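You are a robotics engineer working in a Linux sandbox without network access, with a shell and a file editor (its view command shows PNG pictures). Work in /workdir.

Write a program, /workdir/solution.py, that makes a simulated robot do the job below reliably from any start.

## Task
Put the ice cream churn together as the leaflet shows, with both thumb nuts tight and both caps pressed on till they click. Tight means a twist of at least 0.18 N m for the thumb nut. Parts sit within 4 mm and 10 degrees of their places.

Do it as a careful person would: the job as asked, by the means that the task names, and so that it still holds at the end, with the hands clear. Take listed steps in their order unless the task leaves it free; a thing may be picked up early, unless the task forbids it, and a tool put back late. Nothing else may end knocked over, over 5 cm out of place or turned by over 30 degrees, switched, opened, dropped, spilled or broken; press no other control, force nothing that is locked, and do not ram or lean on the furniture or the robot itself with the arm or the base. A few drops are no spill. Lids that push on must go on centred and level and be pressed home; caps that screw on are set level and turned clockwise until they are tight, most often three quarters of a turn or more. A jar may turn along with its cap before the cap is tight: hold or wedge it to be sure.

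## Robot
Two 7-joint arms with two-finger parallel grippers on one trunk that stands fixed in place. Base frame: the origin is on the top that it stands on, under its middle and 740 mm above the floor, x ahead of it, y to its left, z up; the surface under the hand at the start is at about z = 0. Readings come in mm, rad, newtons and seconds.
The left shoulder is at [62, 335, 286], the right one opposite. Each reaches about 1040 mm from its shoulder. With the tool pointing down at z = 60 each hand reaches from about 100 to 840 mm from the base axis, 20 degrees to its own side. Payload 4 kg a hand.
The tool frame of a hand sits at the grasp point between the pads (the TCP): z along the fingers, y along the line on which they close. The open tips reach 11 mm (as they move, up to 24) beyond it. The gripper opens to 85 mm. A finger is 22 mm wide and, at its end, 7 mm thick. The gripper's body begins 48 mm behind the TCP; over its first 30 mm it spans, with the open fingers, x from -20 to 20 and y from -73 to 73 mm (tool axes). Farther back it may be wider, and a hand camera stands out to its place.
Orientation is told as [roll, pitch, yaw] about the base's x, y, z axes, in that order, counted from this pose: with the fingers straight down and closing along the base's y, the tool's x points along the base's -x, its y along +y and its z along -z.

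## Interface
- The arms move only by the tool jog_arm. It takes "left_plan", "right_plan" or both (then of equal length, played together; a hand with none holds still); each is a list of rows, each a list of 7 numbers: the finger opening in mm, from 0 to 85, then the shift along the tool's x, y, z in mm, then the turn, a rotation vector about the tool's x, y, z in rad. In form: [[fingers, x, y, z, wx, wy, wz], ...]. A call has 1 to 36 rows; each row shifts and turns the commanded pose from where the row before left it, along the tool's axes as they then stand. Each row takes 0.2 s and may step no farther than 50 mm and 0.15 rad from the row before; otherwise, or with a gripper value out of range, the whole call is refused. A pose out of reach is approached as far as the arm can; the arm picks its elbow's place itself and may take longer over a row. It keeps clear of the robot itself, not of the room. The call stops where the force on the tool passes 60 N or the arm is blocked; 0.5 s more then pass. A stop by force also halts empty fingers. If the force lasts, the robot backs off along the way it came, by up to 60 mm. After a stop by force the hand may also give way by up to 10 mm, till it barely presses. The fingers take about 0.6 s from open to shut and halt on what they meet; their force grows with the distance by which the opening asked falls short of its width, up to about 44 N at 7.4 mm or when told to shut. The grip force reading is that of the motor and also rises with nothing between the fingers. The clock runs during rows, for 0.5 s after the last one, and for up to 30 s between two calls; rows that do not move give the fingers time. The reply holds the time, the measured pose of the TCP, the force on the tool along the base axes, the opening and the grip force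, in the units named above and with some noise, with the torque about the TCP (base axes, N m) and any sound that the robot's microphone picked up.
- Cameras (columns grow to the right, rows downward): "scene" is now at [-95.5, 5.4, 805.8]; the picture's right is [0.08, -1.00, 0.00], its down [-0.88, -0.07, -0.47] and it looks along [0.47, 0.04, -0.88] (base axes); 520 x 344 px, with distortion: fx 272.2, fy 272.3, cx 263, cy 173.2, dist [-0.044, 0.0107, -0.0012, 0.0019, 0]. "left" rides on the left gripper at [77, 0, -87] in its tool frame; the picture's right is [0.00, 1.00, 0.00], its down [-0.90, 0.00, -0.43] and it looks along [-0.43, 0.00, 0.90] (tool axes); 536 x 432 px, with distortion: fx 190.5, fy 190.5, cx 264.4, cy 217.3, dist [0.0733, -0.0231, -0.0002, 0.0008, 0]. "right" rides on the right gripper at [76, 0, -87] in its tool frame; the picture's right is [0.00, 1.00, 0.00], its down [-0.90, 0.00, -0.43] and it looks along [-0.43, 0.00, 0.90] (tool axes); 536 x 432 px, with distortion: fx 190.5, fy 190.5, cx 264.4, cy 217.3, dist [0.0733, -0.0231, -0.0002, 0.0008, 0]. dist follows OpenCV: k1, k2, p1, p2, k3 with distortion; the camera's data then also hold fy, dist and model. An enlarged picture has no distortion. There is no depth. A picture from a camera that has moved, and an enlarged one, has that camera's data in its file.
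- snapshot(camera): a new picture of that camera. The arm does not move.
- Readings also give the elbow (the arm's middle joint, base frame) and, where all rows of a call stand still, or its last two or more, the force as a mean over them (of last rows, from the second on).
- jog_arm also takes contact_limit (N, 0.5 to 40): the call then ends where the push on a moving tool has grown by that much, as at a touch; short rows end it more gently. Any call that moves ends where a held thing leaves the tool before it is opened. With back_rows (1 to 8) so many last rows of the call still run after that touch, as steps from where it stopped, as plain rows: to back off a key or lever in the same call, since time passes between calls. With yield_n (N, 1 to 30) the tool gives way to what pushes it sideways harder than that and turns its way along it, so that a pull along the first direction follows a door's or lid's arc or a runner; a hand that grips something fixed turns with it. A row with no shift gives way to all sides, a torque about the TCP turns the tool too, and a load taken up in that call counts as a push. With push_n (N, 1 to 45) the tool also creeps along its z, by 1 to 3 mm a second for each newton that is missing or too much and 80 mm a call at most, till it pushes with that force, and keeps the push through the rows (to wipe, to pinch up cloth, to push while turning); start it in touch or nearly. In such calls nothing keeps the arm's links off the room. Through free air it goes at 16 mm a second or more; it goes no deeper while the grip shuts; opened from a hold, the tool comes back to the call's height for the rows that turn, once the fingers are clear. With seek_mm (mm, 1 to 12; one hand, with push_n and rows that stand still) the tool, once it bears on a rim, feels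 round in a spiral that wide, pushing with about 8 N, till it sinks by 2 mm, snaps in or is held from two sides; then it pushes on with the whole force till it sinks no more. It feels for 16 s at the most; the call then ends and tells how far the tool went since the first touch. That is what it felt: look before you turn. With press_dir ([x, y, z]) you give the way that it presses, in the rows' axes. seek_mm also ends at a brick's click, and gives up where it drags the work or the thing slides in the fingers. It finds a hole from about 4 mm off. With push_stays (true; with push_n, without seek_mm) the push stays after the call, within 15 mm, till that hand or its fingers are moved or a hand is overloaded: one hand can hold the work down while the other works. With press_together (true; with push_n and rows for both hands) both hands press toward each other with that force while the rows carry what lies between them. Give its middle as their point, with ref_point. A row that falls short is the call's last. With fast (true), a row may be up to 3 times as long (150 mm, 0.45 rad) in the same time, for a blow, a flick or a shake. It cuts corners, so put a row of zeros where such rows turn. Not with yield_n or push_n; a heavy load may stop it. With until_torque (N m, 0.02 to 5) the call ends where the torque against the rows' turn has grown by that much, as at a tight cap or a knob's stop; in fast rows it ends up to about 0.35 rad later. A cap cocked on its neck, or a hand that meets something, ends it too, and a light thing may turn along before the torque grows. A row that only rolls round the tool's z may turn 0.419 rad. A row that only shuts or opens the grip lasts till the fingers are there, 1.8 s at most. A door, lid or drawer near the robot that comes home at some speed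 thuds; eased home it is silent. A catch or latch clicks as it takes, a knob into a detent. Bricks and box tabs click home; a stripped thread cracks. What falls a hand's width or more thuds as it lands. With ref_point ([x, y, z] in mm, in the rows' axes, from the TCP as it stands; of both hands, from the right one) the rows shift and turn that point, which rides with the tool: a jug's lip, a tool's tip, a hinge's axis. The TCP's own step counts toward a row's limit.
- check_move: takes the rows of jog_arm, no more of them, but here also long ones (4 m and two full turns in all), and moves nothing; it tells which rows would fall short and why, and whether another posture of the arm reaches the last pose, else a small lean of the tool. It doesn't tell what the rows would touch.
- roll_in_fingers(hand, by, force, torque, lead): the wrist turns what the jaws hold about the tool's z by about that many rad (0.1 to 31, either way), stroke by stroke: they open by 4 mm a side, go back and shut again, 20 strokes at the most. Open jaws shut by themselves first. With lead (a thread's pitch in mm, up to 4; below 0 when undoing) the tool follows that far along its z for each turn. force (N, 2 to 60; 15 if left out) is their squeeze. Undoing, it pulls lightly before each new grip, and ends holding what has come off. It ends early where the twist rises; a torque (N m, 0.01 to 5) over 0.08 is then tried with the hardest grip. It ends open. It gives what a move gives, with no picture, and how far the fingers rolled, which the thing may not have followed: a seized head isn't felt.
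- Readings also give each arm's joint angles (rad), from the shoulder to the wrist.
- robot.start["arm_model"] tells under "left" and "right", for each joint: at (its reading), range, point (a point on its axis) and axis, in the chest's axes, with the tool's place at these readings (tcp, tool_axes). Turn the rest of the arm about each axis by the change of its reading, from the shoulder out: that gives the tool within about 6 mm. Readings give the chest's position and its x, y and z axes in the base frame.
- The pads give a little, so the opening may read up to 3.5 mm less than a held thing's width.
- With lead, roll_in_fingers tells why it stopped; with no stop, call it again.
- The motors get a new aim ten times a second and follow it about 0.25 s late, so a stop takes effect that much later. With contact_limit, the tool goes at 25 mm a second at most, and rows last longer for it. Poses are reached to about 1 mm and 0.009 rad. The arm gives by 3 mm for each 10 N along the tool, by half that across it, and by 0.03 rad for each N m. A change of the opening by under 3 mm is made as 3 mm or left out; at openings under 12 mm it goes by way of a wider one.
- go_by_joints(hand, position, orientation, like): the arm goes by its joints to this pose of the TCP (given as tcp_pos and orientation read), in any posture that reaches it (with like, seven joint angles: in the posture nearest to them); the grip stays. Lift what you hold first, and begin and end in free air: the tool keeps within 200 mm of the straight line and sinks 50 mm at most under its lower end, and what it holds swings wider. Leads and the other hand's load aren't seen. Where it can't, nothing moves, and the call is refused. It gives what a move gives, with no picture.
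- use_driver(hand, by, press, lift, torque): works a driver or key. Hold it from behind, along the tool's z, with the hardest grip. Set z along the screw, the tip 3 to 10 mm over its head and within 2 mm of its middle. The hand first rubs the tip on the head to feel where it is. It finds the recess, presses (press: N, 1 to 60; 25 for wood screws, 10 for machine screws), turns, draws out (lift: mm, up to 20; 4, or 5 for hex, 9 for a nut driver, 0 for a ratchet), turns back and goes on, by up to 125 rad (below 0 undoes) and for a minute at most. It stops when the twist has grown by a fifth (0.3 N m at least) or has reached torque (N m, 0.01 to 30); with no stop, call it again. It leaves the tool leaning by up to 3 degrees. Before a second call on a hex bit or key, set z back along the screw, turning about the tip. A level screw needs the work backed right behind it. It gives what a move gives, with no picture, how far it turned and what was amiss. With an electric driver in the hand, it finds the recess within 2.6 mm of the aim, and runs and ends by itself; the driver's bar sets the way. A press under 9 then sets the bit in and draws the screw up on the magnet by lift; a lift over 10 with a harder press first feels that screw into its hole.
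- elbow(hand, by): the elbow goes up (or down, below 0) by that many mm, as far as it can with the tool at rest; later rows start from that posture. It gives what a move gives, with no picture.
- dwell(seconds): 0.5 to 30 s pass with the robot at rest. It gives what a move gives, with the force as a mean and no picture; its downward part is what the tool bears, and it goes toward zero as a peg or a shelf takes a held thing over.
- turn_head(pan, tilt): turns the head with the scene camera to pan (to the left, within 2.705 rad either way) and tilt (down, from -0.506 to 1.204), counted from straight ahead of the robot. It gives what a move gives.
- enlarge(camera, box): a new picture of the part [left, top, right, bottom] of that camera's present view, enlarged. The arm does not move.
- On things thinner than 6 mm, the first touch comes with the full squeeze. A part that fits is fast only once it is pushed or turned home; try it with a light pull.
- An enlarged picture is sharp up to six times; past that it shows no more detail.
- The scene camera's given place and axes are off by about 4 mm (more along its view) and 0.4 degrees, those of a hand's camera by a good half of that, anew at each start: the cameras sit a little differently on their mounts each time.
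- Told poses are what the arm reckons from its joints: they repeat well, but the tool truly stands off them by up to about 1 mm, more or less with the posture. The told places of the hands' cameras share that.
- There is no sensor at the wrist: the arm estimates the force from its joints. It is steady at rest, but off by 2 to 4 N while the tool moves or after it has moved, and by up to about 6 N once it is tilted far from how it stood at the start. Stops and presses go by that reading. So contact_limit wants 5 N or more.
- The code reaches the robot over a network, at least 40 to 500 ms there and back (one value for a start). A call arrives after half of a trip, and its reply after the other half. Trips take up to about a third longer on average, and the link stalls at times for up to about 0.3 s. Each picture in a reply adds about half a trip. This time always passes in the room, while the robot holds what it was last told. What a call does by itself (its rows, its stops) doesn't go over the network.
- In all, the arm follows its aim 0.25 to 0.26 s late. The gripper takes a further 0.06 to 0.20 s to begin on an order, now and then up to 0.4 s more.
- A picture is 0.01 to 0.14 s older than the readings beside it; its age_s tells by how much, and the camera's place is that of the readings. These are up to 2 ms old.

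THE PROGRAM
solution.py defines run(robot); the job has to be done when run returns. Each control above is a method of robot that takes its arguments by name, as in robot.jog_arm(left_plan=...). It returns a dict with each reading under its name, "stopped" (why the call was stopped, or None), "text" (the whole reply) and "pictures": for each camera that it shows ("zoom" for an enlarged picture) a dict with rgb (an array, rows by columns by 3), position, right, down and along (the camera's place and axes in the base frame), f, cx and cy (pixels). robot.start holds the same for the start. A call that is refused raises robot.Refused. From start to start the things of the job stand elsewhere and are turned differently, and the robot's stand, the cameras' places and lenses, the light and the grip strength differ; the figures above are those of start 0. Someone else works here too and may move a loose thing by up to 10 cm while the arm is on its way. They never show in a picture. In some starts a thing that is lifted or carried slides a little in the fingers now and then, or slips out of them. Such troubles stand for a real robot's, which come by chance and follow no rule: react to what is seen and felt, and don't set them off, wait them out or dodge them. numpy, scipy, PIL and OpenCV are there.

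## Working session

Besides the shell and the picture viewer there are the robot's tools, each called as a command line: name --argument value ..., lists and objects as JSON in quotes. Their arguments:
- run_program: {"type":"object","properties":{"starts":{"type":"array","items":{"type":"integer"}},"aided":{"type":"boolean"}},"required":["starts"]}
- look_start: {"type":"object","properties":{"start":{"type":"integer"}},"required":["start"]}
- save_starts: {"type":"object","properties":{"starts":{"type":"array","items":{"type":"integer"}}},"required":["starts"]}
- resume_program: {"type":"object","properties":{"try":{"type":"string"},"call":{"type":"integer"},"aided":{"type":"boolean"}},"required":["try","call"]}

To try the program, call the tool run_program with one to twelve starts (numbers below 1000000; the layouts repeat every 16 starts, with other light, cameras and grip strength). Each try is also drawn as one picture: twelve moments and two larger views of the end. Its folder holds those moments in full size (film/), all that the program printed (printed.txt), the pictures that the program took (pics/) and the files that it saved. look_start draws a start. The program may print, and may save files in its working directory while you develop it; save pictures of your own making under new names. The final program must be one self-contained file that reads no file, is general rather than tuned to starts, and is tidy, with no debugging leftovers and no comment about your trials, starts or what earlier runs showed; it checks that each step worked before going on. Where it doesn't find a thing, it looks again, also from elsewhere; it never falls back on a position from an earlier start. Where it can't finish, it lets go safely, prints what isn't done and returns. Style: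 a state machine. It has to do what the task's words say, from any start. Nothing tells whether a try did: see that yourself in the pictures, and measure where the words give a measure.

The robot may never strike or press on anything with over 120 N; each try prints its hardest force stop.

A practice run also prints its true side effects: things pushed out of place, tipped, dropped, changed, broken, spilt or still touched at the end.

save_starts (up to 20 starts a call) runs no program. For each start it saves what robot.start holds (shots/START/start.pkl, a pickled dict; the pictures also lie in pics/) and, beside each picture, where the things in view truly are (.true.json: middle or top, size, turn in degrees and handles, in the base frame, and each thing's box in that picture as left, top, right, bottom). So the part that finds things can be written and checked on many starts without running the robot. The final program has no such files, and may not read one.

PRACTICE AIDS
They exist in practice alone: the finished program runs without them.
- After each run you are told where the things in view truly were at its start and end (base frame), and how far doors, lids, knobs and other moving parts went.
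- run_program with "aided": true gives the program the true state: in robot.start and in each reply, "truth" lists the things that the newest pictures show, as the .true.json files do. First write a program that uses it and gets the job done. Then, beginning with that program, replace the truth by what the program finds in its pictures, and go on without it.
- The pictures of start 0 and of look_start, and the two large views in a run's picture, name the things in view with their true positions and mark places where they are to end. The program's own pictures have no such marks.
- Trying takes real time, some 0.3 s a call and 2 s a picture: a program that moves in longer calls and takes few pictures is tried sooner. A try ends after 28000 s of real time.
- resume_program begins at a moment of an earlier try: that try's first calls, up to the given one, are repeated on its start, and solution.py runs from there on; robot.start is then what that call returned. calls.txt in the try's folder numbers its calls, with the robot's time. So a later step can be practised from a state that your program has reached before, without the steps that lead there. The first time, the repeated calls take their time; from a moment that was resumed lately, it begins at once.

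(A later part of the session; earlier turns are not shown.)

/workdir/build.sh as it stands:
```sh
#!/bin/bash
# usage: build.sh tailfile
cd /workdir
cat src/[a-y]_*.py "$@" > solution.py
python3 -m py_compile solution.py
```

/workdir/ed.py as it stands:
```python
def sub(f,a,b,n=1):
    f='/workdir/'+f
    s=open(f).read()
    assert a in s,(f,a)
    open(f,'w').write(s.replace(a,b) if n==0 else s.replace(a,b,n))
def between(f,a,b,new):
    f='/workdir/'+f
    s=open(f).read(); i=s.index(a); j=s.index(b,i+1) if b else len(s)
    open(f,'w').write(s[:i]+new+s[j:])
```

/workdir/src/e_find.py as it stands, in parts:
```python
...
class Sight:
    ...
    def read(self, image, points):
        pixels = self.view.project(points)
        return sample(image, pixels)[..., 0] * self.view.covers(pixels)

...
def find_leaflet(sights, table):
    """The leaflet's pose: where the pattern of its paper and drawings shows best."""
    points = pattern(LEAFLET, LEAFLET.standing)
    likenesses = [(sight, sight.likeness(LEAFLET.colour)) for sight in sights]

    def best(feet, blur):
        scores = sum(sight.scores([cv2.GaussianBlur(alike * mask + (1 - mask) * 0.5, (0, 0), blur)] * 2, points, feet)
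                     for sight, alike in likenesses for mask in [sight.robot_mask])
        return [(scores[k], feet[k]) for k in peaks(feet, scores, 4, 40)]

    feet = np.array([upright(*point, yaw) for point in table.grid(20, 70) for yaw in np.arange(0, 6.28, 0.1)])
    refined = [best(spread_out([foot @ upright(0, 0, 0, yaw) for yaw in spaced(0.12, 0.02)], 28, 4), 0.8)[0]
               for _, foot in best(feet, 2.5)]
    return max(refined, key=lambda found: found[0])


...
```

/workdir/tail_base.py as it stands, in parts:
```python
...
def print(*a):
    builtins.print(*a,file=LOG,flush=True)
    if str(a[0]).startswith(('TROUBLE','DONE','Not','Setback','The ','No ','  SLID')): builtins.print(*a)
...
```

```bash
        if part and not any(other.kind is kind and apart(other.place, part.place) < 20 for other in self.bench.parts):
            part.upset = bool(lost)
            self.wanted.remove(kind)
            self.bench.parts.append(part)
            if kind is RACK:
                self.bench.parts += [Part(kind, part.place @ place)
                                     for kind, place in zip((DASHER, SCRAPER, SCRAPER), RACK_PLACES)]
            if kind is TUB and lost:
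                self.bench.shift_churn(self.lost.place)

    def lose(self, part):
        """Forget where a part is, so that it is looked for. Returns the state that does so."""
        self.bench.parts.remove(part)
        self.wanted.append(part.kind)
        self.lost = part
        return self.search

    # Measuring

    def locate(self, hand, part, extent, marks=None):
        """Measure a part that lies within `extent` mm of where it was. Returns whether it is there."""
        kind, screens = part.kind, self.bench.screens(part)
        if hand.load:
            screens.append((hand.load.kind.shape, hand.load_place()))
        if marks is None:
            views = [hand.close_up(part.corners(), extent + 4)]
        else:
            views = [hand.close_up(apply(part.place, [mark, mark - 26 * UP]), extent + 16) for mark in marks]
        sway = 0.012 if part.fitted and kind in (DASHER, CRANK) else 1e-4
        place, share = fit_rest(kind.shape, part.rest, views, part.rest.foot_of(part.place), extent,
                                min(0.015 * extent, 0.3), screens, sway=sway)
        self.log("locate", part, place, share, views, screens)
        if share >= GOOD_FIT:
            part.place = place
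        return share >= GOOD_FIT

    def measure_load(self, hand):
        """Measure how the part lies in the fingers. Returns how far from where it was thought to be.

        The first look, while the part still rests where it was measured, shows how far its
        edges mislead and how clearly they show. Later looks are corrected by as much.
        """
        kind, place, screens = hand.load.kind, hand.load_place(), self.bench.screens(hand.load)
        view, pivot = hand.close_up(apply(place, kind.corners), 12), hand.tool @ pose(hand.hold.middle)
        spread = np.array([1, 0.3, 1, 0.004, 0.03, 0.02 if kind in (BRIDGE, CRANK) else 0.003])
        seeming = place @ hand.first_look[0] if hand.first_look else place
        found, share = settle_on_edges(kind.shape, [view], seeming, spread, screens, pivot)
        if hand.first_look:
            for swing in (0.2, 1.3):
                slid = slide_search(kind.shape, view, seeming, pivot, swing, screens)
                slid, slid_share = settle_on_edges(kind.shape, [view], slid, spread, screens, pivot)
                if slid_share > share + 0.08:
                    print("  SLID", kind.name, swing, share, slid_share, (slid - seeming)[:3, 3])
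                    found, share = slid, slid_share
                if share > 0.6 * hand.first_look[1]:
                    break
        else:
            level = tool_pose(pivot[:3, 3], facing_and_lean(pivot)[0])
            resting, _ = settle_on_edges(kind.shape, [view], place, spread * (1, 1, 0.03, 1, 0.3, 1), screens, level)
            hand.first_look = inverse(resting) @ found, share
        found = found @ inverse(hand.first_look[0])
        self.log("held", hand.load, found, share, [view], screens, place)
        hand.in_hand = inverse(hand.tool) @ found
        return np.linalg.norm(found[:3, 3] - place[:3, 3])

    def measure_on_seat(self, hand, part):
        """How far above its place the part sits on its support, or None if it is not there."""
        shape, seat, screens = part.kind.shape, part.place, self.bench.screens(part)
        top = UP * part.kind.height
        for attempt in range(3):
            if attempt:
                base = raised(hand.aim, 15)
                hand.travel(self.viewpoint(hand, base, part, [top], 60, attempt))
            view = hand.close_up(np.r_[part.corners(), part.corners() + UP * 20], 8)
            fits = [fit_rest(shape, part.kind.standing, [view], raised(seat, height), 2, 0.1, screens, 1.5, 0.015)
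                    for height in np.arange(0, self.step.depth + 3, 4)]
            place, share = max(fits, key=lambda fit: fit[1] - 0.1 * (fit[0][2, 3] > seat[2, 3] + 3.5))
            self.log("seated", part, place, share, [view], screens)
            if share > 0.5:
                return place[2, 3] - seat[2, 3]
        return None

    def calibrate(self, hand):
        """Find how the hand's camera truly sits, by viewing the tub's ears from four sides."""
        tub, views, marks = self.bench.the(TUB), [], []
        for twist in np.array([2.2, 0.75, -0.75, -2.2]) * (1 if hand.polar(hand.aim)[3] > 0 else -1):
            hand.travel(hand.from_polar(hand.within_reach(np.r_[hand.polar(tub.place)[:2], 290, twist, 0])))
            for x in (STUD_OFFSET, -STUD_OFFSET):
                view = hand.close_up(apply(tub.place, [(x, 0, EAR_TOP), (x, 0, STUD_TOP)]), 36)
                foot = level_search(TUB.shape, [view], tub.place, np.eye(4), 20, count=1, cells=12)[0]
                views.append(view)
                marks.append((view, (x, 0, EAR_TOP), view.project(apply(foot, (x, 0, EAR_TOP)))))

        def model(values, view):
            return (tub.place @ upright(values[0], values[1], 0, values[2]),
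                    view.camera @ pose(values[3:6], values[6:]))

        def misses(values):
            pixels = [view.pixels(apply(inverse(model(values, view)[1]) @ model(values, view)[0], point)) - pixel
                      for view, point, pixel in marks]
            return np.r_[np.ravel(pixels) / 3, values / spread]

        spread = np.array([10, 10, 0.05, 3, 3, 3, 0.005, 0.005, 0.005])
        start = least_squares(misses, np.zeros(9), x_scale=spread, loss="soft_l1").x
        values, share = adjust(TUB.shape, views, model, spread, start=start)
        print("calibrated", hand.name, start.round(3), values.round(3), share)
        if share > 0.5:
            tub.place = model(values, views[0])[0]
            hand.mount, hand.calibrated = hand.mount @ pose(values[3:6], values[6:]), True

    def viewpoint(self, hand, base, part, marks, radius, rank=0):
        """A pose of the tool near the base from which its camera sees the marks on a part well."""
        hull, discs, screens = hand.hull(), self.bench.discs(), self.bench.screens(part)
        facing, options = facing_and_lean(base)[0], []
        for height, forward, sideways in product((0, 35, 70), (-80, -60, -40, -20, 0, 30),
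                                                 (-85, -55, -35, 0, 35, 55, 85)):
            shift = sideways * heading(facing + np.pi / 2) - forward * heading(facing) + height * UP
            tool = shifted(base, shift)
            held = [(hand.load.kind.shape, tool @ hand.in_hand)] if hand.load else []
            edges = Edges(part.kind.shape, part.place, View(hand.lens.picture, tool, hand.gap + 2, hand.mount),
                          screens + held, margin=3)
            blur = max(edges.blur_at(part.place, mark, radius) for mark in marks)
            options.append((blur + np.linalg.norm(shift) / 1000, shift))
        free = (shifted(base, shift) for _, shift in sorted(options, key=lambda option: option[0])
                if np.linalg.norm(shift) >= 35 * rank
                and hand.effort([shifted(base, share * shift) for share in (1, 0.7, 0.35)], hull, discs) < 20)
        return next((tool for tool in islice(free, 12) if hand.checked_route(tool, [base])), base)

    # Handling

    def over(self, place):
        """The held part's pose above a place from which it can go straight down."""
        hull = apply(place @ inverse(self.hand.in_hand), self.hand.hull())
        return raised(place, max(self.step.depth + 10, 10 - headroom(hull, self.bench.discs(), 1)))

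    def is_feasible(self, plan):
        """Ask the robot whether the arm gets to the part and on to its goal."""
        hand, start = plan.hand, hover(plan.start, plan.hold)
        goal = (plan.goal if plan.rest else self.seat()) @ plan.hold.tool
        over = raised(goal, 60 if plan.rest else max(TUB_RIM - goal[2, 3], 0) + 60)
        carrying = next(hand.routes(over, self.bench.discs(plan.part), start), None)
        if carrying and hand.checked_route(start, [plan.start @ plan.hold.tool] * 3 + carrying + [goal] * 3):
            return True
        hand.mishaps += [plan.start @ plan.hold.tool, goal]
        return False

    def put_down(self, place, rest):
        """Put the held part on the table, as near to this pose as the way it lies in the fingers allows."""
        hand, part = self.hand, self.hand.load

        def tool(height):
            fitting = raised(place, height) @ inverse(hand.in_hand)
            leans_well = LEAST_LEAN - 0.05 < facing_and_lean(fitting)[1] < MOST_LEAN + 0.05
            return fitting if leans_well else raised(place, height) @ hand.hold.tool

        hand.travel(tool(40))
        self.measure_load(hand)
        hand.go(tool(16), 10)
        hand.feel(-UP * 30, 2, 6)
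        part.place, part.rest, part.upset = at_height(hand.load_place(), place[2, 3]), rest, True
        part.place[:3, :3] = place[:3, :3]
        hand.let_go()

    # States

    def clear_view(self):
        """Take both hands up and aside."""
        for hand in self.hands.values():
            hand.follow(hand.straight(at_height(hand.aim, hand.rest[2, 3])))
            hand.set_posture(ELBOW_ASIDE)
            hand.parked = True
        return self.survey

    def survey(self):
        """Find the table's outline and the leaflet that stands on it."""
        self.bench.table = Table([self.head_view(pan) for pan in HEAD_PANS])
        sights = [self.head_sight(0)] + [self.hand_sight(hand) for hand in self.hands.values()]
        self.bench.parts = [Part(LEAFLET, find_leaflet(sights, self.bench.table))]
        return self.search

    def search(self):
        """Look from ever new places until all that is wanted has been seen."""
        for sight in self.sights():
            for kind in list(self.wanted):
                self.pick_out(sight, kind)
            if not self.wanted:
                break
        self.robot.turn_head(pan=0, tilt=HEAD_TILT)
        self.lost = None
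        needed = [kind for kind in self.wanted if kind in (TUB, RACK, self.step.kind)]
        if needed:
            print("Not found: " + ", ".join(kind.name for kind in needed) + ".")
        return self.give_up if needed else self.prepare

    def prepare(self):
        """Measure both hands' cameras while the tub's ears are still bare."""
        for hand in self.hands.values():
            if not hand.calibrated:
                self.take_over(hand)
                self.calibrate(hand)
                if not hand.calibrated:
                    self.lose(self.bench.the(TUB))
                    raise Trouble("the tub's ears were not seen clearly")
        return self.choose

    def choose(self):
        """Choose the part, the hand and the hold for the next move."""
        kind, self.plans = self.step.kind, self.plans + 1
        parts = [part for part in self.bench.parts if part.kind is kind and not part.fitted]
        if not parts:
            return self.search
        upset = [part for part in parts if part.upset]
        self.plan = easiest(Planner(part, self.step, self.bench, list(self.hands.values()), self.hand).plan()
                            for part in upset or parts)
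        if self.plan.effort == np.inf or self.plans > MOST_PLANS:
            print(f"No hand can take the {kind.name}.")
            return self.give_up
        self.plan.part.place = self.plan.start
        self.log_plan()
        self.take_over(self.plan.hand)
        self.hand.opening = self.plan.hold.opening
        return self.approach if self.is_feasible(self.plan) else self.choose

    def approach(self):
        """Go over the part and see how it lies now."""
        hand, part, rest = self.hand, self.plan.part, self.plan.part.rest
        hand.mishaps.append(part.place @ self.plan.hold.tool)
        hand.travel(hover(part.place, self.plan.hold))
        hand.mishaps.pop()
        if part.upset:
            seen = tell_rest(part, hand.close_up(part.corners(), 25), self.bench.screens(part))
            self.log_found(part.kind, seen)
            part.place, part.rest = seen.place, seen.rest
        if not self.locate(hand, part, 3 if part.upset else 22):
            print(f"The {part.kind.name} is not where it was.")
            return self.lose(part)
        moved = apart(self.plan.start, part.place) > 3 or angle_between(self.plan.start, part.place) > 0.1
        return self.choose if moved or part.rest is not rest else self.take

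    def take(self):
        """Go in, look once more, close the fingers and lift the part."""
        hand, part, hold = self.hand, self.plan.part, self.plan.hold
        hand.mishaps.append(part.place @ hold.tool)
        ready = backed_off(part.place @ hold.tool, hold.depth + 12)
        if hand.follow(hand.straight(ready, 5), contact_limit=8) or not self.locate(hand, part, 3):
            self.lose(part)
            raise Trouble(f"the {part.kind.name} is no longer where it was")
        grasp = part.place @ hold.tool
        hand.go_exactly(backed_off(grasp, hold.depth + 8), hold.middle, 0.5)
        if hand.feel((grasp - hand.tool)[:3, 3], 4, 7) and np.linalg.norm((grasp - hand.tool)[:3, 3]) > 2.5:
            part.upset = True
            raise Trouble(f"the fingers met something at the {part.kind.name}")
        hand.hold = hold
        hand.set_fingers(0)
        print("gap", hand.gap, "force", hand.force, "tool", (hand.tool - grasp)[:3, 3])
        if not hand.grips():
            hand.set_fingers(hold.opening)
            self.lose(part)
            raise Trouble(f"the fingers did not close on the {part.kind.name}")
        hand.mishaps.pop()
        hand.load, hand.first_look, part.held = part, None, True
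        hand.in_hand = between_pads(inverse(hand.tool) @ part.place, hold)
        self.measure_load(hand)
        hand.go(raised(hand.aim, 30 if part.place[2, 3] < 20 and part.kind is not DASHER else 55), 8)
        return self.set_down if self.plan.rest else self.carry

    def set_down(self):
        """Put the held part on the planned spot of the table."""
        self.put_down(self.plan.goal, self.plan.rest)
        return self.choose

    def carry(self):
        """Bring the part near its seat and measure the seat."""
        hand, step = self.hand, self.step
        support = self.bench.the(step.support)
        base = raised(self.over(self.seat()), 10) @ inverse(hand.in_hand)
        hand.travel(self.viewpoint(hand, base, support, step.marks, 31, self.tries % 2))
        marks = None if step.kind in (DASHER, SCRAPER) else step.marks
        if not (self.locate(hand, support, 6, marks) or self.locate(hand, support, 25)):
            print(f"The {support.kind.name} is not seen where it was.")
            return self.retry
        self.measure_load(hand)
        return self.insert

    def insert(self):
        """Lower the part onto its seat."""
        hand, step, part = self.hand, self.step, self.plan.part
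        seat = shifted(self.seat(), RETRY_SHIFTS[self.tries])
        over, entry = self.over(seat), raised(seat, step.depth + 10)
        if angle_between(hand.in_hand, inverse(hand.hold.tool)) > 0.4:
            return self.retake
        hand.go(raised(over, 10) @ inverse(hand.in_hand))
        hand.bring(over)
        if over[2, 3] > entry[2, 3] + 5:
            if hand.feel(UP * (entry[2, 3] - over[2, 3] + 4), 5, 8):
                return self.retry
            hand.bring(entry)
        if self.measure_load(hand) > 0.5:
            hand.bring(entry)
        for limit in (6, 11):
            touched = hand.feel(UP * (seat[2, 3] - hand.load_place()[2, 3] - 8), 2, limit)
            hand.follow([hand.aim] * 2)
            if hand.lowest() > seat[2, 3] + 3:
                self.measure_load(hand)
            print("  down", bool(touched), "off seat", (hand.load_place() - seat)[:3, 3].round(1), "force", hand.force)
            if seat[2, 3] - 6.5 < hand.lowest() < seat[2, 3] + 3:
                part.place, part.rest, part.fitted = self.seat(), part.kind.standing, True
                hand.let_go()
                return self.inspect
        return self.retry

    def retry(self):
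        """Lift a part that did not go in, to measure again or to take it anew."""
        print(f"The {self.step.kind.name} did not go in.")
        self.tries += 1
        self.hand.rise()
        if self.tries >= len(RETRY_SHIFTS):
            return self.give_up
        return self.retake if self.tries % 3 == 0 and self.step.kind is not DASHER else self.carry

    def retake(self):
        """Put the held part back on the table, to take it anew."""
        hand, part = self.hand, self.hand.load
        planner = Planner(part, self.step, self.bench, [hand], hand)
        effort, place = min((planner.grasp(hand, hand.hold, part.kind.standing, spot)
                             for spot in self.bench.free_spots(part, 12)), key=lambda way: way[0])
        self.put_down(place, part.kind.standing)
        return self.choose

    def inspect(self):
        """See that the part sits on its seat."""
        hand, part = self.hand, self.plan.part
        hand.set_fingers(max(hand.opening, 30))
        height = self.measure_on_seat(hand, part)
        if height is None:
            print(f"The {part.kind.name} is not on its seat.")
            return self.lose(part)
        if height > 3.5:
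            print(f"The {part.kind.name} sits too high.")
            part.place, part.fitted = raised(part.place, height), False
            return self.choose
        return {NUT: self.screw, SHAFT_CAP: self.press, GRIP_CAP: self.press}.get(part.kind, self.advance)

    def screw(self):
        """Run the nut down its thread and tighten it."""
        hand, nut, hold = self.hand, self.plan.part, self.plan.hold
        start, rolled, full = nut.place, 0.0, THREAD_LENGTH / THREAD_PITCH * 2 * np.pi

        def roll(by, force, torque):
            nut.place = raised(start, -THREAD_LENGTH * min(rolled / full, 1))
            hand.go(shifted(hand.aim, (nut.place @ hold.tool - hand.aim)[:3, 3]))
            return hand.roll(by, force, torque)

        hand.opening = hold.opening
        hand.go_exactly(backed_off(nut.place @ hold.tool, hold.depth + 8), hold.middle, 0.5)
        hand.feel(-UP * (hold.depth + 8), 4, 7)
        while rolled < 1.3 * full:
            turned, hard = roll(15.0, 20, 0.25)
            rolled += max(turned, 1.0)
            print("  roll", turned, hard)
            if hard:
                break
        for _ in range(2):
            print("  tighten", roll(2.0, 60, 0.33))
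        hand.go(raised(hand.aim, hold.depth + 38), 10)
        self.measure_on_seat(hand, nut)
        return self.advance

    def press(self):
        """Press the caps with shut fingers, harder each time, until each has been heard to click."""
        caps = [part for part in self.bench.parts if part.fitted and part.kind in (SHAFT_CAP, GRIP_CAP)]
        if self.hand.caps_home >= len(caps):
            return self.advance
        if self.presses >= 6:
            return self.give_up
        earlier = len(caps) == 2 and (self.hand.caps_home == 0 or self.presses % 2)
        cap, self.presses = self.bench.the(SHAFT_CAP) if earlier else self.plan.part, self.presses + 1
        top, hull, discs = apply(cap.place, UP * cap.kind.height), gripper_hull(0), self.bench.discs()
        slant = pose(top, 0.07 * (cap.kind is GRIP_CAP) * self.bench.the(CRANK).place[:3, 1])
        ways = [(hand.effort([raised(tool, 10), raised(tool, 40)], hull, discs) + 3 * (hand is not self.hand)
                 + 0.2 * angle_between(tool, hand.aim), hand, tool) for hand in self.hands.values()
                for tool in (slant @ tool_pose(UP * fingertip(0), k * ROUND) for k in range(24))]
        _, hand, tool = min(ways, key=lambda way: way[0])
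        self.take_over(hand)
        hand.opening, before = 0.0, hand.caps_home
        hand.travel(raised(tool, 40))
        for force in (14, 24, 34, 45, 45):
            if hand.caps_home <= before:
                hand.go_exactly(raised(tool, 6), (0, 0, 20), 0.5)
                hand.feel(-UP * 14, 2, 6)
                hand.follow([hand.aim] * 10, push_n=force, push_stays=True)
                print("  press", cap.kind.name, force, hand.force, (hand.tool - tool)[:3, 3], hand.caps_home)
                hand.aim = hand.tool.copy()
                hand.go(raised(tool, 10), 2)
        hand.go(raised(tool, 40))
        return self.press

    def advance(self):
        """Go on to the next step."""
        self.steps.pop(0)
        self.plans = self.tries = self.presses = 0
        for hand in self.hands.values():
            hand.mishaps.clear()
        return self.choose if self.steps else self.finish

    def recover(self):
        """Get clear after a setback and work out how to go on."""
        hand = self.hand
        if hand is None:
            return self.search if self.bench.parts else self.clear_view
        if hand.load and not hand.grips():
            part = hand.load
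            part.place, part.rest = hand.load_place(), part.kind.standing
            over_seat = not self.plan.rest and apart(part.place, self.seat()) < 15
            hand.unload()
            hand.set_fingers(hand.hold.opening)
            if over_seat:
                part.place, part.fitted = self.seat(), True
            else:
                self.lose(part)
        hand.rise()
        if hand.load:
            hand.get_ready()
            return self.set_down if self.plan.rest else self.retry
        if self.lost:
            return self.search
        return self.inspect if self.plan and self.plan.part.fitted and self.plans else self.prepare

    def give_up(self):
        """Say what is not done, put down what is held and draw the hands clear."""
        print("Not done: " + ", ".join(step.kind.name for step in self.steps) + ".")
        try:
            if self.hand and self.hand.load:
                self.retake()
        finally:
            self.steps = []
        for hand in self.hands.values():
            hand.park()

    def finish(self):
        for hand in self.hands.values():
            hand.park()
        print("The churn is put together.")


E
python3 - <<'E'
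import os; os.chdir('/workdir')
from ed import *
F='src/e_find.py'
between(F,'    def recognise(self','def find_leaflet(','''    def recognise(self, kind, rests, known, hints=()):
        """The part of this kind that shows clearest when enlarged, or None.

        `hints` are places where it may stand that its colour would not give away.
        """
        likely = [(1, kind.standing, foot) for foot in hints] + [
            (score, rest, foot) for rest in rests for score, foot in self.likely_feet(kind, rest, known, 3)]
        best, least_share, tried = None, 0.45 if kind in (TUB, RACK) else 0.55, []
        for _, rest, foot in sorted(likely, key=lambda found: -found[0]):
            part = Part(kind, foot @ rest.lie, rest)
            middle = self.view.project(part.corners().mean(0))
            if self.view.covers(middle) and not (kind.compact and any(apart(foot, other) < 12 for other in tried)):
                tried.append(foot)
                part, share = tell_rest(part, self.zoom(part.corners(), 20), rests if kind.compact else [rest])
                if share > least_share:
                    best, least_share = part, share
        return best


def tell_rest(part, view, rests, screens=()):
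    """The part near this one, in one of the rests, that the view shows best, and the share of its edges that show."""
    kind, foot, fits = part.kind, part.rest.foot_of(part.place), []
    middle = part.corners().mean(0)
    for rest in rests:
        size = np.linalg.norm(apply(rest.lie, kind.corners)[:, :2], axis=1).max()
        if rest is part.rest and not kind.compact:
            feet = turns_of(foot, np.pi if rest is not kind.standing and rest.period > np.pi else 2 * np.pi)
        else:
            offset = apply(rest.lie, kind.corners).mean(0)
            sight_line = middle - view.camera[:3, 3]
            centre = middle + sight_line * (foot[2, 3] + offset[2] - middle[2]) / sight_line[2]
            feet = [upright(*centre, yaw) @ pose(-offset) for yaw in np.arange(0, rest.period - 0.01, 0.5)]
        for start in feet:
            place, share = fit_rest(kind.rough, rest, [view], start, np.clip(size / 8, 10, 24),
                                    np.clip(20 / size, 0.1, 0.3), screens, 3 if kind in (TUB, RACK) else 0.5)
            fits.append((Part(kind, at_height(place, (start @ rest.lie)[2, 3]), rest), share))
    return max(fits, key=lambda fit: fit[1])


''')
sub(F,'''    def drop_risk(self''','''    def shift_churn(self, before):
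        """Move the fitted parts along with the tub, which was at the pose `before`."""
        tub = self.the(TUB)
        tub.place = min(turns_of(tub.place, np.pi), key=lambda place: angle_between(place, before))
        for part in self.parts:
            if part.fitted and part is not tub:
                part.place = tub.place @ inverse(before) @ part.place

    def drop_risk(self''')
sub('src/d_parts.py','''        self.corners = np.concatenate([rims, rims * (1, 1, 0), self.discs[:, :3] * (1, 1, 0)])
''','''        self.corners = np.concatenate([rims, rims * (1, 1, 0), self.discs[:, :3] * (1, 1, 0)])
        self.compact = np.ptp(self.corners, axis=0).max() < 30
''')
sub('src/h_job.py','''            seen = tell_rest(part, hand.close_up(part.corners(), 25), self.bench.screens(part))
''','''            seen, _ = tell_rest(part, hand.close_up(part.corners(), 25), part.kind.rests, self.bench.screens(part))
''')
between('tail_dev.py','def add_truth','class Proxy','''def kind_name(kind): return ([k for k,v in NAMES.items() if v is kind]+[None])[0]
class Dev(Job):
    n=0
    records=[]
    def log_plan(self):
        p=self.plan
        print('PLAN',p.part.kind.name,p.hand.name,'effort %.1f'%p.effort,'rest',p.part.kind.rests.index(p.part.rest),'polar',p.hand.polar(p.start@p.hold.tool),
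              'spot',p.rest and (p.part.kind.rests.index(p.rest),p.goal[:2,3],p.hand.polar(p.goal@p.hold.tool)),'call',self.robot.calls,'t',self.robot.clock)
    def log_found(self,kind,part):
        if part: print('found',kind.name,'rest',kind.rests.index(part.rest),part.place[:3,3].round(1),round(np.degrees(yaw_of(part.rest.foot_of(part.place)))),self.truth_of(part,part.place),'call',self.robot.calls)
    def log(self,what,part,place,share,views,screens,before=None):
        before=part.place if before is None else before
        d=inverse(before)@place
        print(f'[{self.n}]',what,part.kind.name,round(float(share),2),'at',place[:3,3].round(1),round(np.degrees(yaw_of(place)),1),'moved',d[:3,3].round(1),np.degrees(turn_of(d)).round(1),self.truth_of(part,place))
        for v in views:
            im=v.rgb[:,:,::-1].copy()
            for u,w in Edges(part.kind.shape,place,v,screens).pixels: cv2.circle(im,(int(u*16),int(w*16)),10,(0,255,0),-1,cv2.LINE_AA,4)
            cv2.putText(im,f'{self.n} {what} {share:.2f}',(4,16),0,.55,(0,255,255),2)
            cv2.imwrite(f'fit{self.n:03d}'+'b'*views.index(v)+'.jpg',im)
            self.records.append((self.n,what,part.kind.name,place,share,{k:x for k,x in v.__dict__.items() if k not in('blurred','picture')},before,[(p.kind.name,p.place) for p in self.bench.parts if p.fitted and p is not part]))
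        self.n+=1
    def truth_of(self,part,place):
        ts=[t for t in self.robot.truth if t['name']==kind_name(part.kind)]
        if not ts: return ''
        t=min(ts,key=lambda t:np.linalg.norm(t['centre'][:2]-place[:2,3]))
        c=apply(place,(31.5 if part.kind is CRANK else 0,0,t['size'][2]/2))
        return f"| true-mine {np.round(t['centre']-c,1)} yaw {t['yaw']} tilt {t['tilt']} z {t['foot_top_z']}"
''')
sub('tail_dev.py',"('TROUBLE','DONE','Not','Setback','The ','No ','  SLID')","('TROUBLE','DONE','Not','Setback','The ','No ','  SLID')")
E
cat > tail_x.py <<'E'
def run(robot):
    import time
    P=Proxy(robot); job=Dev(P); t0=time.process_time()
    job.clear_view(); job.survey(); t1=time.process_time(); nxt=job.search()
    T=job.bench.table
    builtins.print('table',T.frame[:2,3].round(),round(np.degrees(yaw_of(T.frame))),T.half,'leaflet',job.bench.the(LEAFLET).place[:2,3].round(),round(np.degrees(yaw_of(job.bench.the(LEAFLET).place))),'wanted',[k.name for k in job.wanted],'calls',P.calls,'clock',P.clock,'cpu',round(t1-t0),round(time.process_time()-t1))
    pickle.dump([(p.kind.name,p.place) for p in job.bench.parts],open('parts.pkl','wb'))
E
./mkbase.sh; ./build.sh tail_base.py tail_x.py && python3 -m pyflakes solution.py 2>&1 | head
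```

```text
python3.13: No module named pyflakes
```

run_program --starts '[35,37]' --aided true

```text
start 35: the program crashed; ended at 34 s after 20 calls; force stops 0; side effects: none; picture: runs/034_start35/film.png
truly, at the start (base frame, mm): churn tub middle [241.0, 134.0, 81.0], turned -52.0 degrees; cream can middle [390.0, -98.0, 53.0], turned -22.0 degrees; dasher shaft middle [81.0, -152.0, 83.0], turned 45.0 degrees; can lid middle [297.0, -201.0, 13.0], turned -50.0 degrees; wooden scraper middle [198.0, -269.0, 51.0], turned 45.0 degrees; wooden scraper middle [156.0, -226.0, 51.0], turned 45.0 degrees; bridge bar middle [555.0, 436.0, 5.0], turned 41.0 degrees; bearing collar middle [491.0, 69.0, 4.0], turned 101.0 degrees; crank arm middle [548.0, 228.0, 37.0], turned -164.0 degrees; crank grip middle [577.0, 367.0, 25.0], turned -104.0 degrees; thumb nut middle [475.0, 164.0, 8.0], turned -171.0 degrees; thumb nut middle [668.0, 156.0, 8.0], turned -114.0 degrees; shaft cap middle [380.0, 49.0, 9.0], turned -81.0 degrees; grip cap middle [298.0, 259.0, 8.0], turned -68.0 degrees; leaflet middle [417.0, 507.0, 133.0], turned 43.0 degrees
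truly, at the end (base frame, mm): churn tub middle [241.0, 134.0, 81.0], turned -52.0 degrees; cream can middle [390.0, -98.0, 53.0], turned -22.0 degrees; dasher shaft middle [81.0, -152.0, 83.0], turned 45.0 degrees; can lid middle [297.0, -201.0, 13.0], turned -50.0 degrees; wooden scraper middle [198.0, -269.0, 51.0], turned 45.0 degrees; wooden scraper middle [156.0, -226.0, 51.0], turned 45.0 degrees; bridge bar middle [555.0, 436.0, 5.0], turned 41.0 degrees; bearing collar middle [491.0, 69.0, 4.0], turned 101.0 degrees; crank arm middle [548.0, 228.0, 37.0], turned -164.0 degrees; crank grip middle [577.0, 367.0, 25.0], turned -104.0 degrees; thumb nut middle [475.0, 164.0, 8.0], turned -171.0 degrees; thumb nut middle [668.0, 156.0, 8.0], turned -114.0 degrees; shaft cap middle [380.0, 49.0, 9.0], turned -81.0 degrees; leaflet middle [417.0, 507.0, 133.0], turned 43.0 degrees
Traceback (most recent call last):
  File "solution.py", line 2137, in run
    job.clear_view(); job.survey(); t1=time.process_time(); nxt=job.search()
                                                                ~~~~~~~~~~^^
  File "solution.py", line 1817, in search
    self.pick_out(sight, kind)
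    ~~~~~~~~~~~~~^^^^^^^^^^^^^
  File "solution.py", line 1631, in pick_out
    part = sight.recognise(kind, kind.rests if lost else [kind.standing], self.bench.parts, hints)
  File "solution.py", line 926, in recognise
    (score, rest, foot) for rest in rests for score, foot in self.likely_feet(kind, rest, known, 3)]
                                                             ~~~~~~~~~~~~~~~~^^^^^^^^^^^^^^^^^^^^^^
  File "solution.py", line 907, in likely_feet
    images = alike * self.robot_mask * self.mask(part.corners() for part in known), alike
                                       ~~~~~~~~~^^^^^^^^^^^^^^^^^^^^^^^^^^^^^^^^^^
  File "solution.py", line 878, in mask
    for points in bodies:
                  ^^^^^^
  File "solution.py", line 907, in <genexpr>
    images = alike * self.robot_mask * self.mask(part.corners() for part in known), alike
                                                 ~~~~~~~~~~~~^^
  File "solution.py", line 734, in corners
    return apply(self.place, self.kind.corners)
  File "solution.py", line 42, in apply
    return np.asarray(points, float) @ matrix[:3, :3].T + matrix[:3, 3]
                                       ~~~~~~^^^^^^^^
TypeError: tuple indices must be integers or slices, not tuple

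start 37: the program crashed; ended at 35 s after 20 calls; force stops 0; side effects: none; picture: runs/034_start37/film.png
truly, at the start (base frame, mm): churn tub middle [222.0, 106.0, 81.0], turned -23.0 degrees; cream can middle [177.0, -118.0, 53.0], turned 167.0 degrees; dasher shaft middle [165.0, -250.0, 83.0], turned 90.0 degrees; can lid middle [331.0, -107.0, 13.0], turned -119.0 degrees; wooden scraper middle [330.0, -250.0, 51.0], turned 90.0 degrees; wooden scraper middle [270.0, -250.0, 51.0], turned 90.0 degrees; bridge bar middle [174.0, 429.0, 5.0], turned 98.0 degrees; bearing collar middle [310.0, 327.0, 4.0], turned -149.0 degrees; crank arm middle [393.0, 36.0, 37.0], turned -85.0 degrees; crank grip middle [394.0, 457.0, 25.0], turned 35.0 degrees; thumb nut middle [259.0, 558.0, 8.0], turned 103.0 degrees; thumb nut middle [396.0, 253.0, 8.0], turned 87.0 degrees; shaft cap middle [299.0, 447.0, 9.0], turned -135.0 degrees; grip cap middle [227.0, 269.0, 8.0], turned -95.0 degrees
truly, at the end (base frame, mm): churn tub middle [222.0, 106.0, 81.0], turned -23.0 degrees; cream can middle [177.0, -118.0, 53.0], turned 167.0 degrees; dasher shaft middle [165.0, -250.0, 83.0], turned 90.0 degrees; can lid middle [331.0, -107.0, 13.0], turned -119.0 degrees; wooden scraper middle [330.0, -250.0, 51.0], turned 90.0 degrees; wooden scraper middle [270.0, -250.0, 51.0], turned 90.0 degrees; bridge bar middle [174.0, 429.0, 5.0], turned 98.0 degrees; bearing collar middle [310.0, 327.0, 4.0], turned -149.0 degrees; crank arm middle [393.0, 36.0, 37.0], turned -85.0 degrees; crank grip middle [394.0, 457.0, 25.0], turned 35.0 degrees; thumb nut middle [259.0, 558.0, 8.0], turned 103.0 degrees; thumb nut middle [396.0, 253.0, 8.0], turned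 87.0 degrees; shaft cap middle [299.0, 447.0, 9.0], turned -135.0 degrees; grip cap middle [227.0, 269.0, 8.0], turned -95.0 degrees
Traceback (most recent call last):
  File "solution.py", line 2137, in run
    job.clear_view(); job.survey(); t1=time.process_time(); nxt=job.search()
                                                                ~~~~~~~~~~^^
  File "solution.py", line 1817, in search
    self.pick_out(sight, kind)
    ~~~~~~~~~~~~~^^^^^^^^^^^^^
  File "solution.py", line 1631, in pick_out
    part = sight.recognise(kind, kind.rests if lost else [kind.standing], self.bench.parts, hints)
  File "solution.py", line 926, in recognise
    (score, rest, foot) for rest in rests for score, foot in self.likely_feet(kind, rest, known, 3)]
                                                             ~~~~~~~~~~~~~~~~^^^^^^^^^^^^^^^^^^^^^^
  File "solution.py", line 907, in likely_feet
    images = alike * self.robot_mask * self.mask(part.corners() for part in known), alike
                                       ~~~~~~~~~^^^^^^^^^^^^^^^^^^^^^^^^^^^^^^^^^^
  File "solution.py", line 878, in mask
    for points in bodies:
                  ^^^^^^
  File "solution.py", line 907, in <genexpr>
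    images = alike * self.robot_mask * self.mask(part.corners() for part in known), alike
                                                 ~~~~~~~~~~~~^^
  File "solution.py", line 734, in corners
    return apply(self.place, self.kind.corners)
  File "solution.py", line 42, in apply
    return np.asarray(points, float) @ matrix[:3, :3].T + matrix[:3, 3]
                                       ~~~~~~^^^^^^^^
TypeError: tuple indices must be integers or slices, not tuple
```

```bash
cd /workdir && python3 - <<'E'
from ed import *
sub('src/e_find.py',"    return max(refined, key=lambda found: found[0])\n","    return max(refined, key=lambda found: found[0])[1]\n")
E
cat > lint.py <<'E'
import ast,sys,builtins,symtable,re
src=open('/workdir/solution.py').read(); tree=ast.parse(src)
top=symtable.symtable(src,'s','exec'); defined={s.get_name() for s in top.get_symbols() if s.is_assigned() or s.is_imported() or s.is_namespace()}|set(dir(builtins))
used=set()
def walk(t):
    for s in t.get_symbols():
        if s.is_referenced() and (s.is_global() or t is top):
            used.add(s.get_name())
            if s.get_name() not in defined and not (t is top and s.is_local()): print('undefined',s.get_name(),'in',t.get_name())
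    for c in t.get_children(): walk(c)
walk(top)
attrs={n.attr for n in ast.walk(tree) if isinstance(n,ast.Attribute) and isinstance(n.ctx,ast.Load)}
made={n.attr for n in ast.walk(tree) if isinstance(n,ast.Attribute) and isinstance(n.ctx,ast.Store)}|{n.name for c in ast.walk(tree) if isinstance(c,ast.ClassDef) for n in c.body if isinstance(n,ast.FunctionDef)}
own={n.attr for n in ast.walk(tree) if isinstance(n,ast.Attribute) and isinstance(n.value,ast.Name) and n.value.id in('self','hand','part','kind','plan','hold','rest','step','bench','sight','view','table')}
print('unknown attrs',sorted(own-made)); print('unused attrs',sorted(a for a in made-attrs if not a.startswith('__')))
print('unused globals',sorted(s.get_name() for s in top.get_symbols() if (s.is_assigned() or s.is_imported()) and s.get_name() not in used))
print('long lines',[i+1 for i,l in enumerate(src.split('\n')) if len(l)>120][:20],'lines',src.count('\n'))
E
./build.sh tail_base.py tail_x.py && python3 lint.py
```

```text
unknown attrs ['records']
unused attrs ['run']
unused globals ['run', 'true_place']
long lines [2084, 2086, 2096, 2097, 2099, 2103, 2106, 2109, 2131, 2139] lines 2140
```

run_program --starts '[35]' --aided true

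```text
start 35: the program ran to its end; ended at 78 s after 113 calls; force stops 0; side effects: none; picture: runs/035_start35/film.png
truly, at the start (base frame, mm): churn tub middle [241.0, 134.0, 81.0], turned -52.0 degrees; cream can middle [390.0, -98.0, 53.0], turned -22.0 degrees; dasher shaft middle [81.0, -152.0, 83.0], turned 45.0 degrees; can lid middle [297.0, -201.0, 13.0], turned -50.0 degrees; wooden scraper middle [198.0, -269.0, 51.0], turned 45.0 degrees; wooden scraper middle [156.0, -226.0, 51.0], turned 45.0 degrees; bridge bar middle [555.0, 436.0, 5.0], turned 41.0 degrees; bearing collar middle [491.0, 69.0, 4.0], turned 101.0 degrees; crank arm middle [548.0, 228.0, 37.0], turned -164.0 degrees; crank grip middle [577.0, 367.0, 25.0], turned -104.0 degrees; thumb nut middle [475.0, 164.0, 8.0], turned -171.0 degrees; thumb nut middle [668.0, 156.0, 8.0], turned -114.0 degrees; shaft cap middle [380.0, 49.0, 9.0], turned -81.0 degrees; grip cap middle [298.0, 259.0, 8.0], turned -68.0 degrees; leaflet middle [417.0, 507.0, 133.0], turned 43.0 degrees
truly, at the end (base frame, mm): churn tub middle [241.0, 134.0, 81.0], turned -52.0 degrees; cream can middle [390.0, -98.0, 53.0], turned -22.0 degrees; dasher shaft middle [81.0, -152.0, 83.0], turned 45.0 degrees; can lid middle [297.0, -201.0, 13.0], turned -50.0 degrees; wooden scraper middle [198.0, -269.0, 51.0], turned 45.0 degrees; wooden scraper middle [156.0, -226.0, 51.0], turned 45.0 degrees; bridge bar middle [555.0, 436.0, 5.0], turned 41.0 degrees; bearing collar middle [491.0, 69.0, 4.0], turned 101.0 degrees; crank arm middle [548.0, 228.0, 37.0], turned -164.0 degrees; crank grip middle [577.0, 367.0, 25.0], turned -104.0 degrees; thumb nut middle [475.0, 164.0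, 8.0], turned -171.0 degrees; thumb nut middle [668.0, 156.0, 8.0], turned -114.0 degrees; shaft cap middle [380.0, 49.0, 9.0], turned -81.0 degrees; grip cap middle [298.0, 259.0, 8.0], turned -68.0 degrees; leaflet middle [417.0, 507.0, 133.0], turned 43.0 degrees
table [285. 146.] 45 [600. 356.] leaflet [411. 508.] 44 wanted [] calls 113 clock 77.7 cpu 2 9
```

```bash
cd /workdir && cat runs/035_start35/log.txt; ls runs/035_start35 | head; cat runs/035_start35/printed.txt | head -3
```

```text
found tub rest 0 [237.4 139.8   0. ] 128 | true-mine [ 3.6 -5.8  0. ] yaw -52.0 tilt 0 z [0.0, 162.0] call 23
found rack rest 0 [  74.3 -143.2    0. ] -45  call 26
found cream can rest 0 [378.9 -90.7   0. ] 0 | true-mine [11.1 -7.3  0. ] yaw -22.0 tilt 0 z [0.0, 106.0] call 29
found lid rest 0 [ 287.4 -192.8    0. ] 0 | true-mine [ 9.6 -8.2  0.5] yaw -50.0 tilt 0 z [0.0, 25.0] call 32
found bridge rest 0 [542.6 436.    0. ] 41 | true-mine [12.4  0.   0. ] yaw 41.0 tilt 0 z [0.0, 10.0] call 35
found crank arm rest 0 [565.  238.9   0. ] -164 | true-mine [13.2 -2.2 -0. ] yaw -164.0 tilt 0 z [0.0, 74.0] call 37
found crank grip rest 0 [563.3 367.7   0. ] 0 | true-mine [13.7 -0.7  0. ] yaw -104.0 tilt 0 z [0.0, 50.0] call 40
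found thumb nut rest 0 [463.3 168.    0. ] 0 | true-mine [11.7 -4.   0. ] yaw -171.0 tilt 0 z [0.0, 16.0] call 43
found thumb nut rest 0 [653.3 159.6   0. ] 0 | true-mine [14.7 -3.6  0. ] yaw -114.0 tilt 0 z [0.0, 16.0] call 46
found collar rest 0 [478.6  73.4   0. ] 0 | true-mine [12.4 -4.4  0. ] yaw 101.0 tilt 0 z [0.0, 8.0] call 49
found shaft cap rest 0 [384.1  52.1   0. ] 0 | true-mine [-4.1 -3.1  0. ] yaw -81.0 tilt 0 z [0.0, 18.0] call 109
found grip cap rest 0 [300.9 263.8   0. ] 0 | true-mine [-2.9 -4.8  0. ] yaw -68.0 tilt 0 z [0.0, 16.0] call 112
calls.txt
film
film.png
log.txt
parts.pkl
pics
printed.txt
solution.py
table [285. 146.] 45 [600. 356.] leaflet [411. 508.] 44 wanted [] calls 113 clock 77.7 cpu 2 9
```

```bash
cd /workdir && ./build.sh tail_dev.py && python3 lint.py
```

```text
unknown attrs ['records']
unused attrs []
unused globals ['run', 'true_place']
long lines [2084, 2086, 2096, 2097, 2099, 2103, 2106, 2109, 2131] lines 2138
```

run_program --starts '[19]' --aided true

```text
start 19: the program ran to its end; ended at 362 s after 272 calls; force stops 0; side effects: none; picture: runs/036_start19/film.png
truly, at the start (base frame, mm): churn tub middle [241.0, 134.0, 81.0], turned -52.0 degrees; cream can middle [390.0, -98.0, 53.0], turned -22.0 degrees; dasher shaft middle [81.0, -152.0, 83.0], turned 45.0 degrees; can lid middle [297.0, -201.0, 13.0], turned -50.0 degrees; wooden scraper middle [198.0, -269.0, 51.0], turned 45.0 degrees; wooden scraper middle [156.0, -226.0, 51.0], turned 45.0 degrees; bridge bar middle [555.0, 436.0, 5.0], turned 41.0 degrees; bearing collar middle [491.0, 69.0, 4.0], turned 101.0 degrees; crank arm middle [548.0, 228.0, 37.0], turned -164.0 degrees; crank grip middle [577.0, 367.0, 25.0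], turned -104.0 degrees; thumb nut middle [475.0, 164.0, 8.0], turned -171.0 degrees; thumb nut middle [668.0, 156.0, 8.0], turned -114.0 degrees; shaft cap middle [380.0, 49.0, 9.0], turned -81.0 degrees; grip cap middle [298.0, 259.0, 8.0], turned -68.0 degrees; leaflet middle [417.0, 507.0, 133.0], turned 43.0 degrees
truly, at the end (base frame, mm): churn tub middle [241.0, 134.0, 81.0], turned -52.0 degrees; cream can middle [437.0, -55.0, 53.0], turned -22.0 degrees; dasher shaft middle [81.0, -152.0, 83.0], turned 45.0 degrees; can lid middle [297.0, -201.0, 13.0], turned -50.0 degrees; wooden scraper middle [198.0, -269.0, 51.0], turned 45.0 degrees; wooden scraper middle [156.0, -226.0, 51.0], turned 45.0 degrees; bridge bar middle [555.0, 436.0, 5.0], turned 41.0 degrees; bearing collar middle [491.0, 69.0, 4.0], turned 101.0 degrees; crank arm middle [548.0, 228.0, 37.0], turned -164.0 degrees; crank grip middle [577.0, 367.0, 25.0], turned -104.0 degrees; thumb nut middle [475.0, 164.0, 8.0], turned -171.0 degrees; thumb nut middle [668.0, 156.0, 8.0], turned -114.0 degrees; shaft cap middle [380.0, 49.0, 9.0], turned -81.0 degrees; leaflet middle [417.0, 507.0, 133.0], turned 43.0 degrees
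Setback: the cream can is no longer where it was.
No hand can take the cream can.
Not done: cream can, dasher, scraper, scraper, lid, bridge, collar, thumb nut, thumb nut, crank arm, shaft cap, crank grip, grip cap.
```

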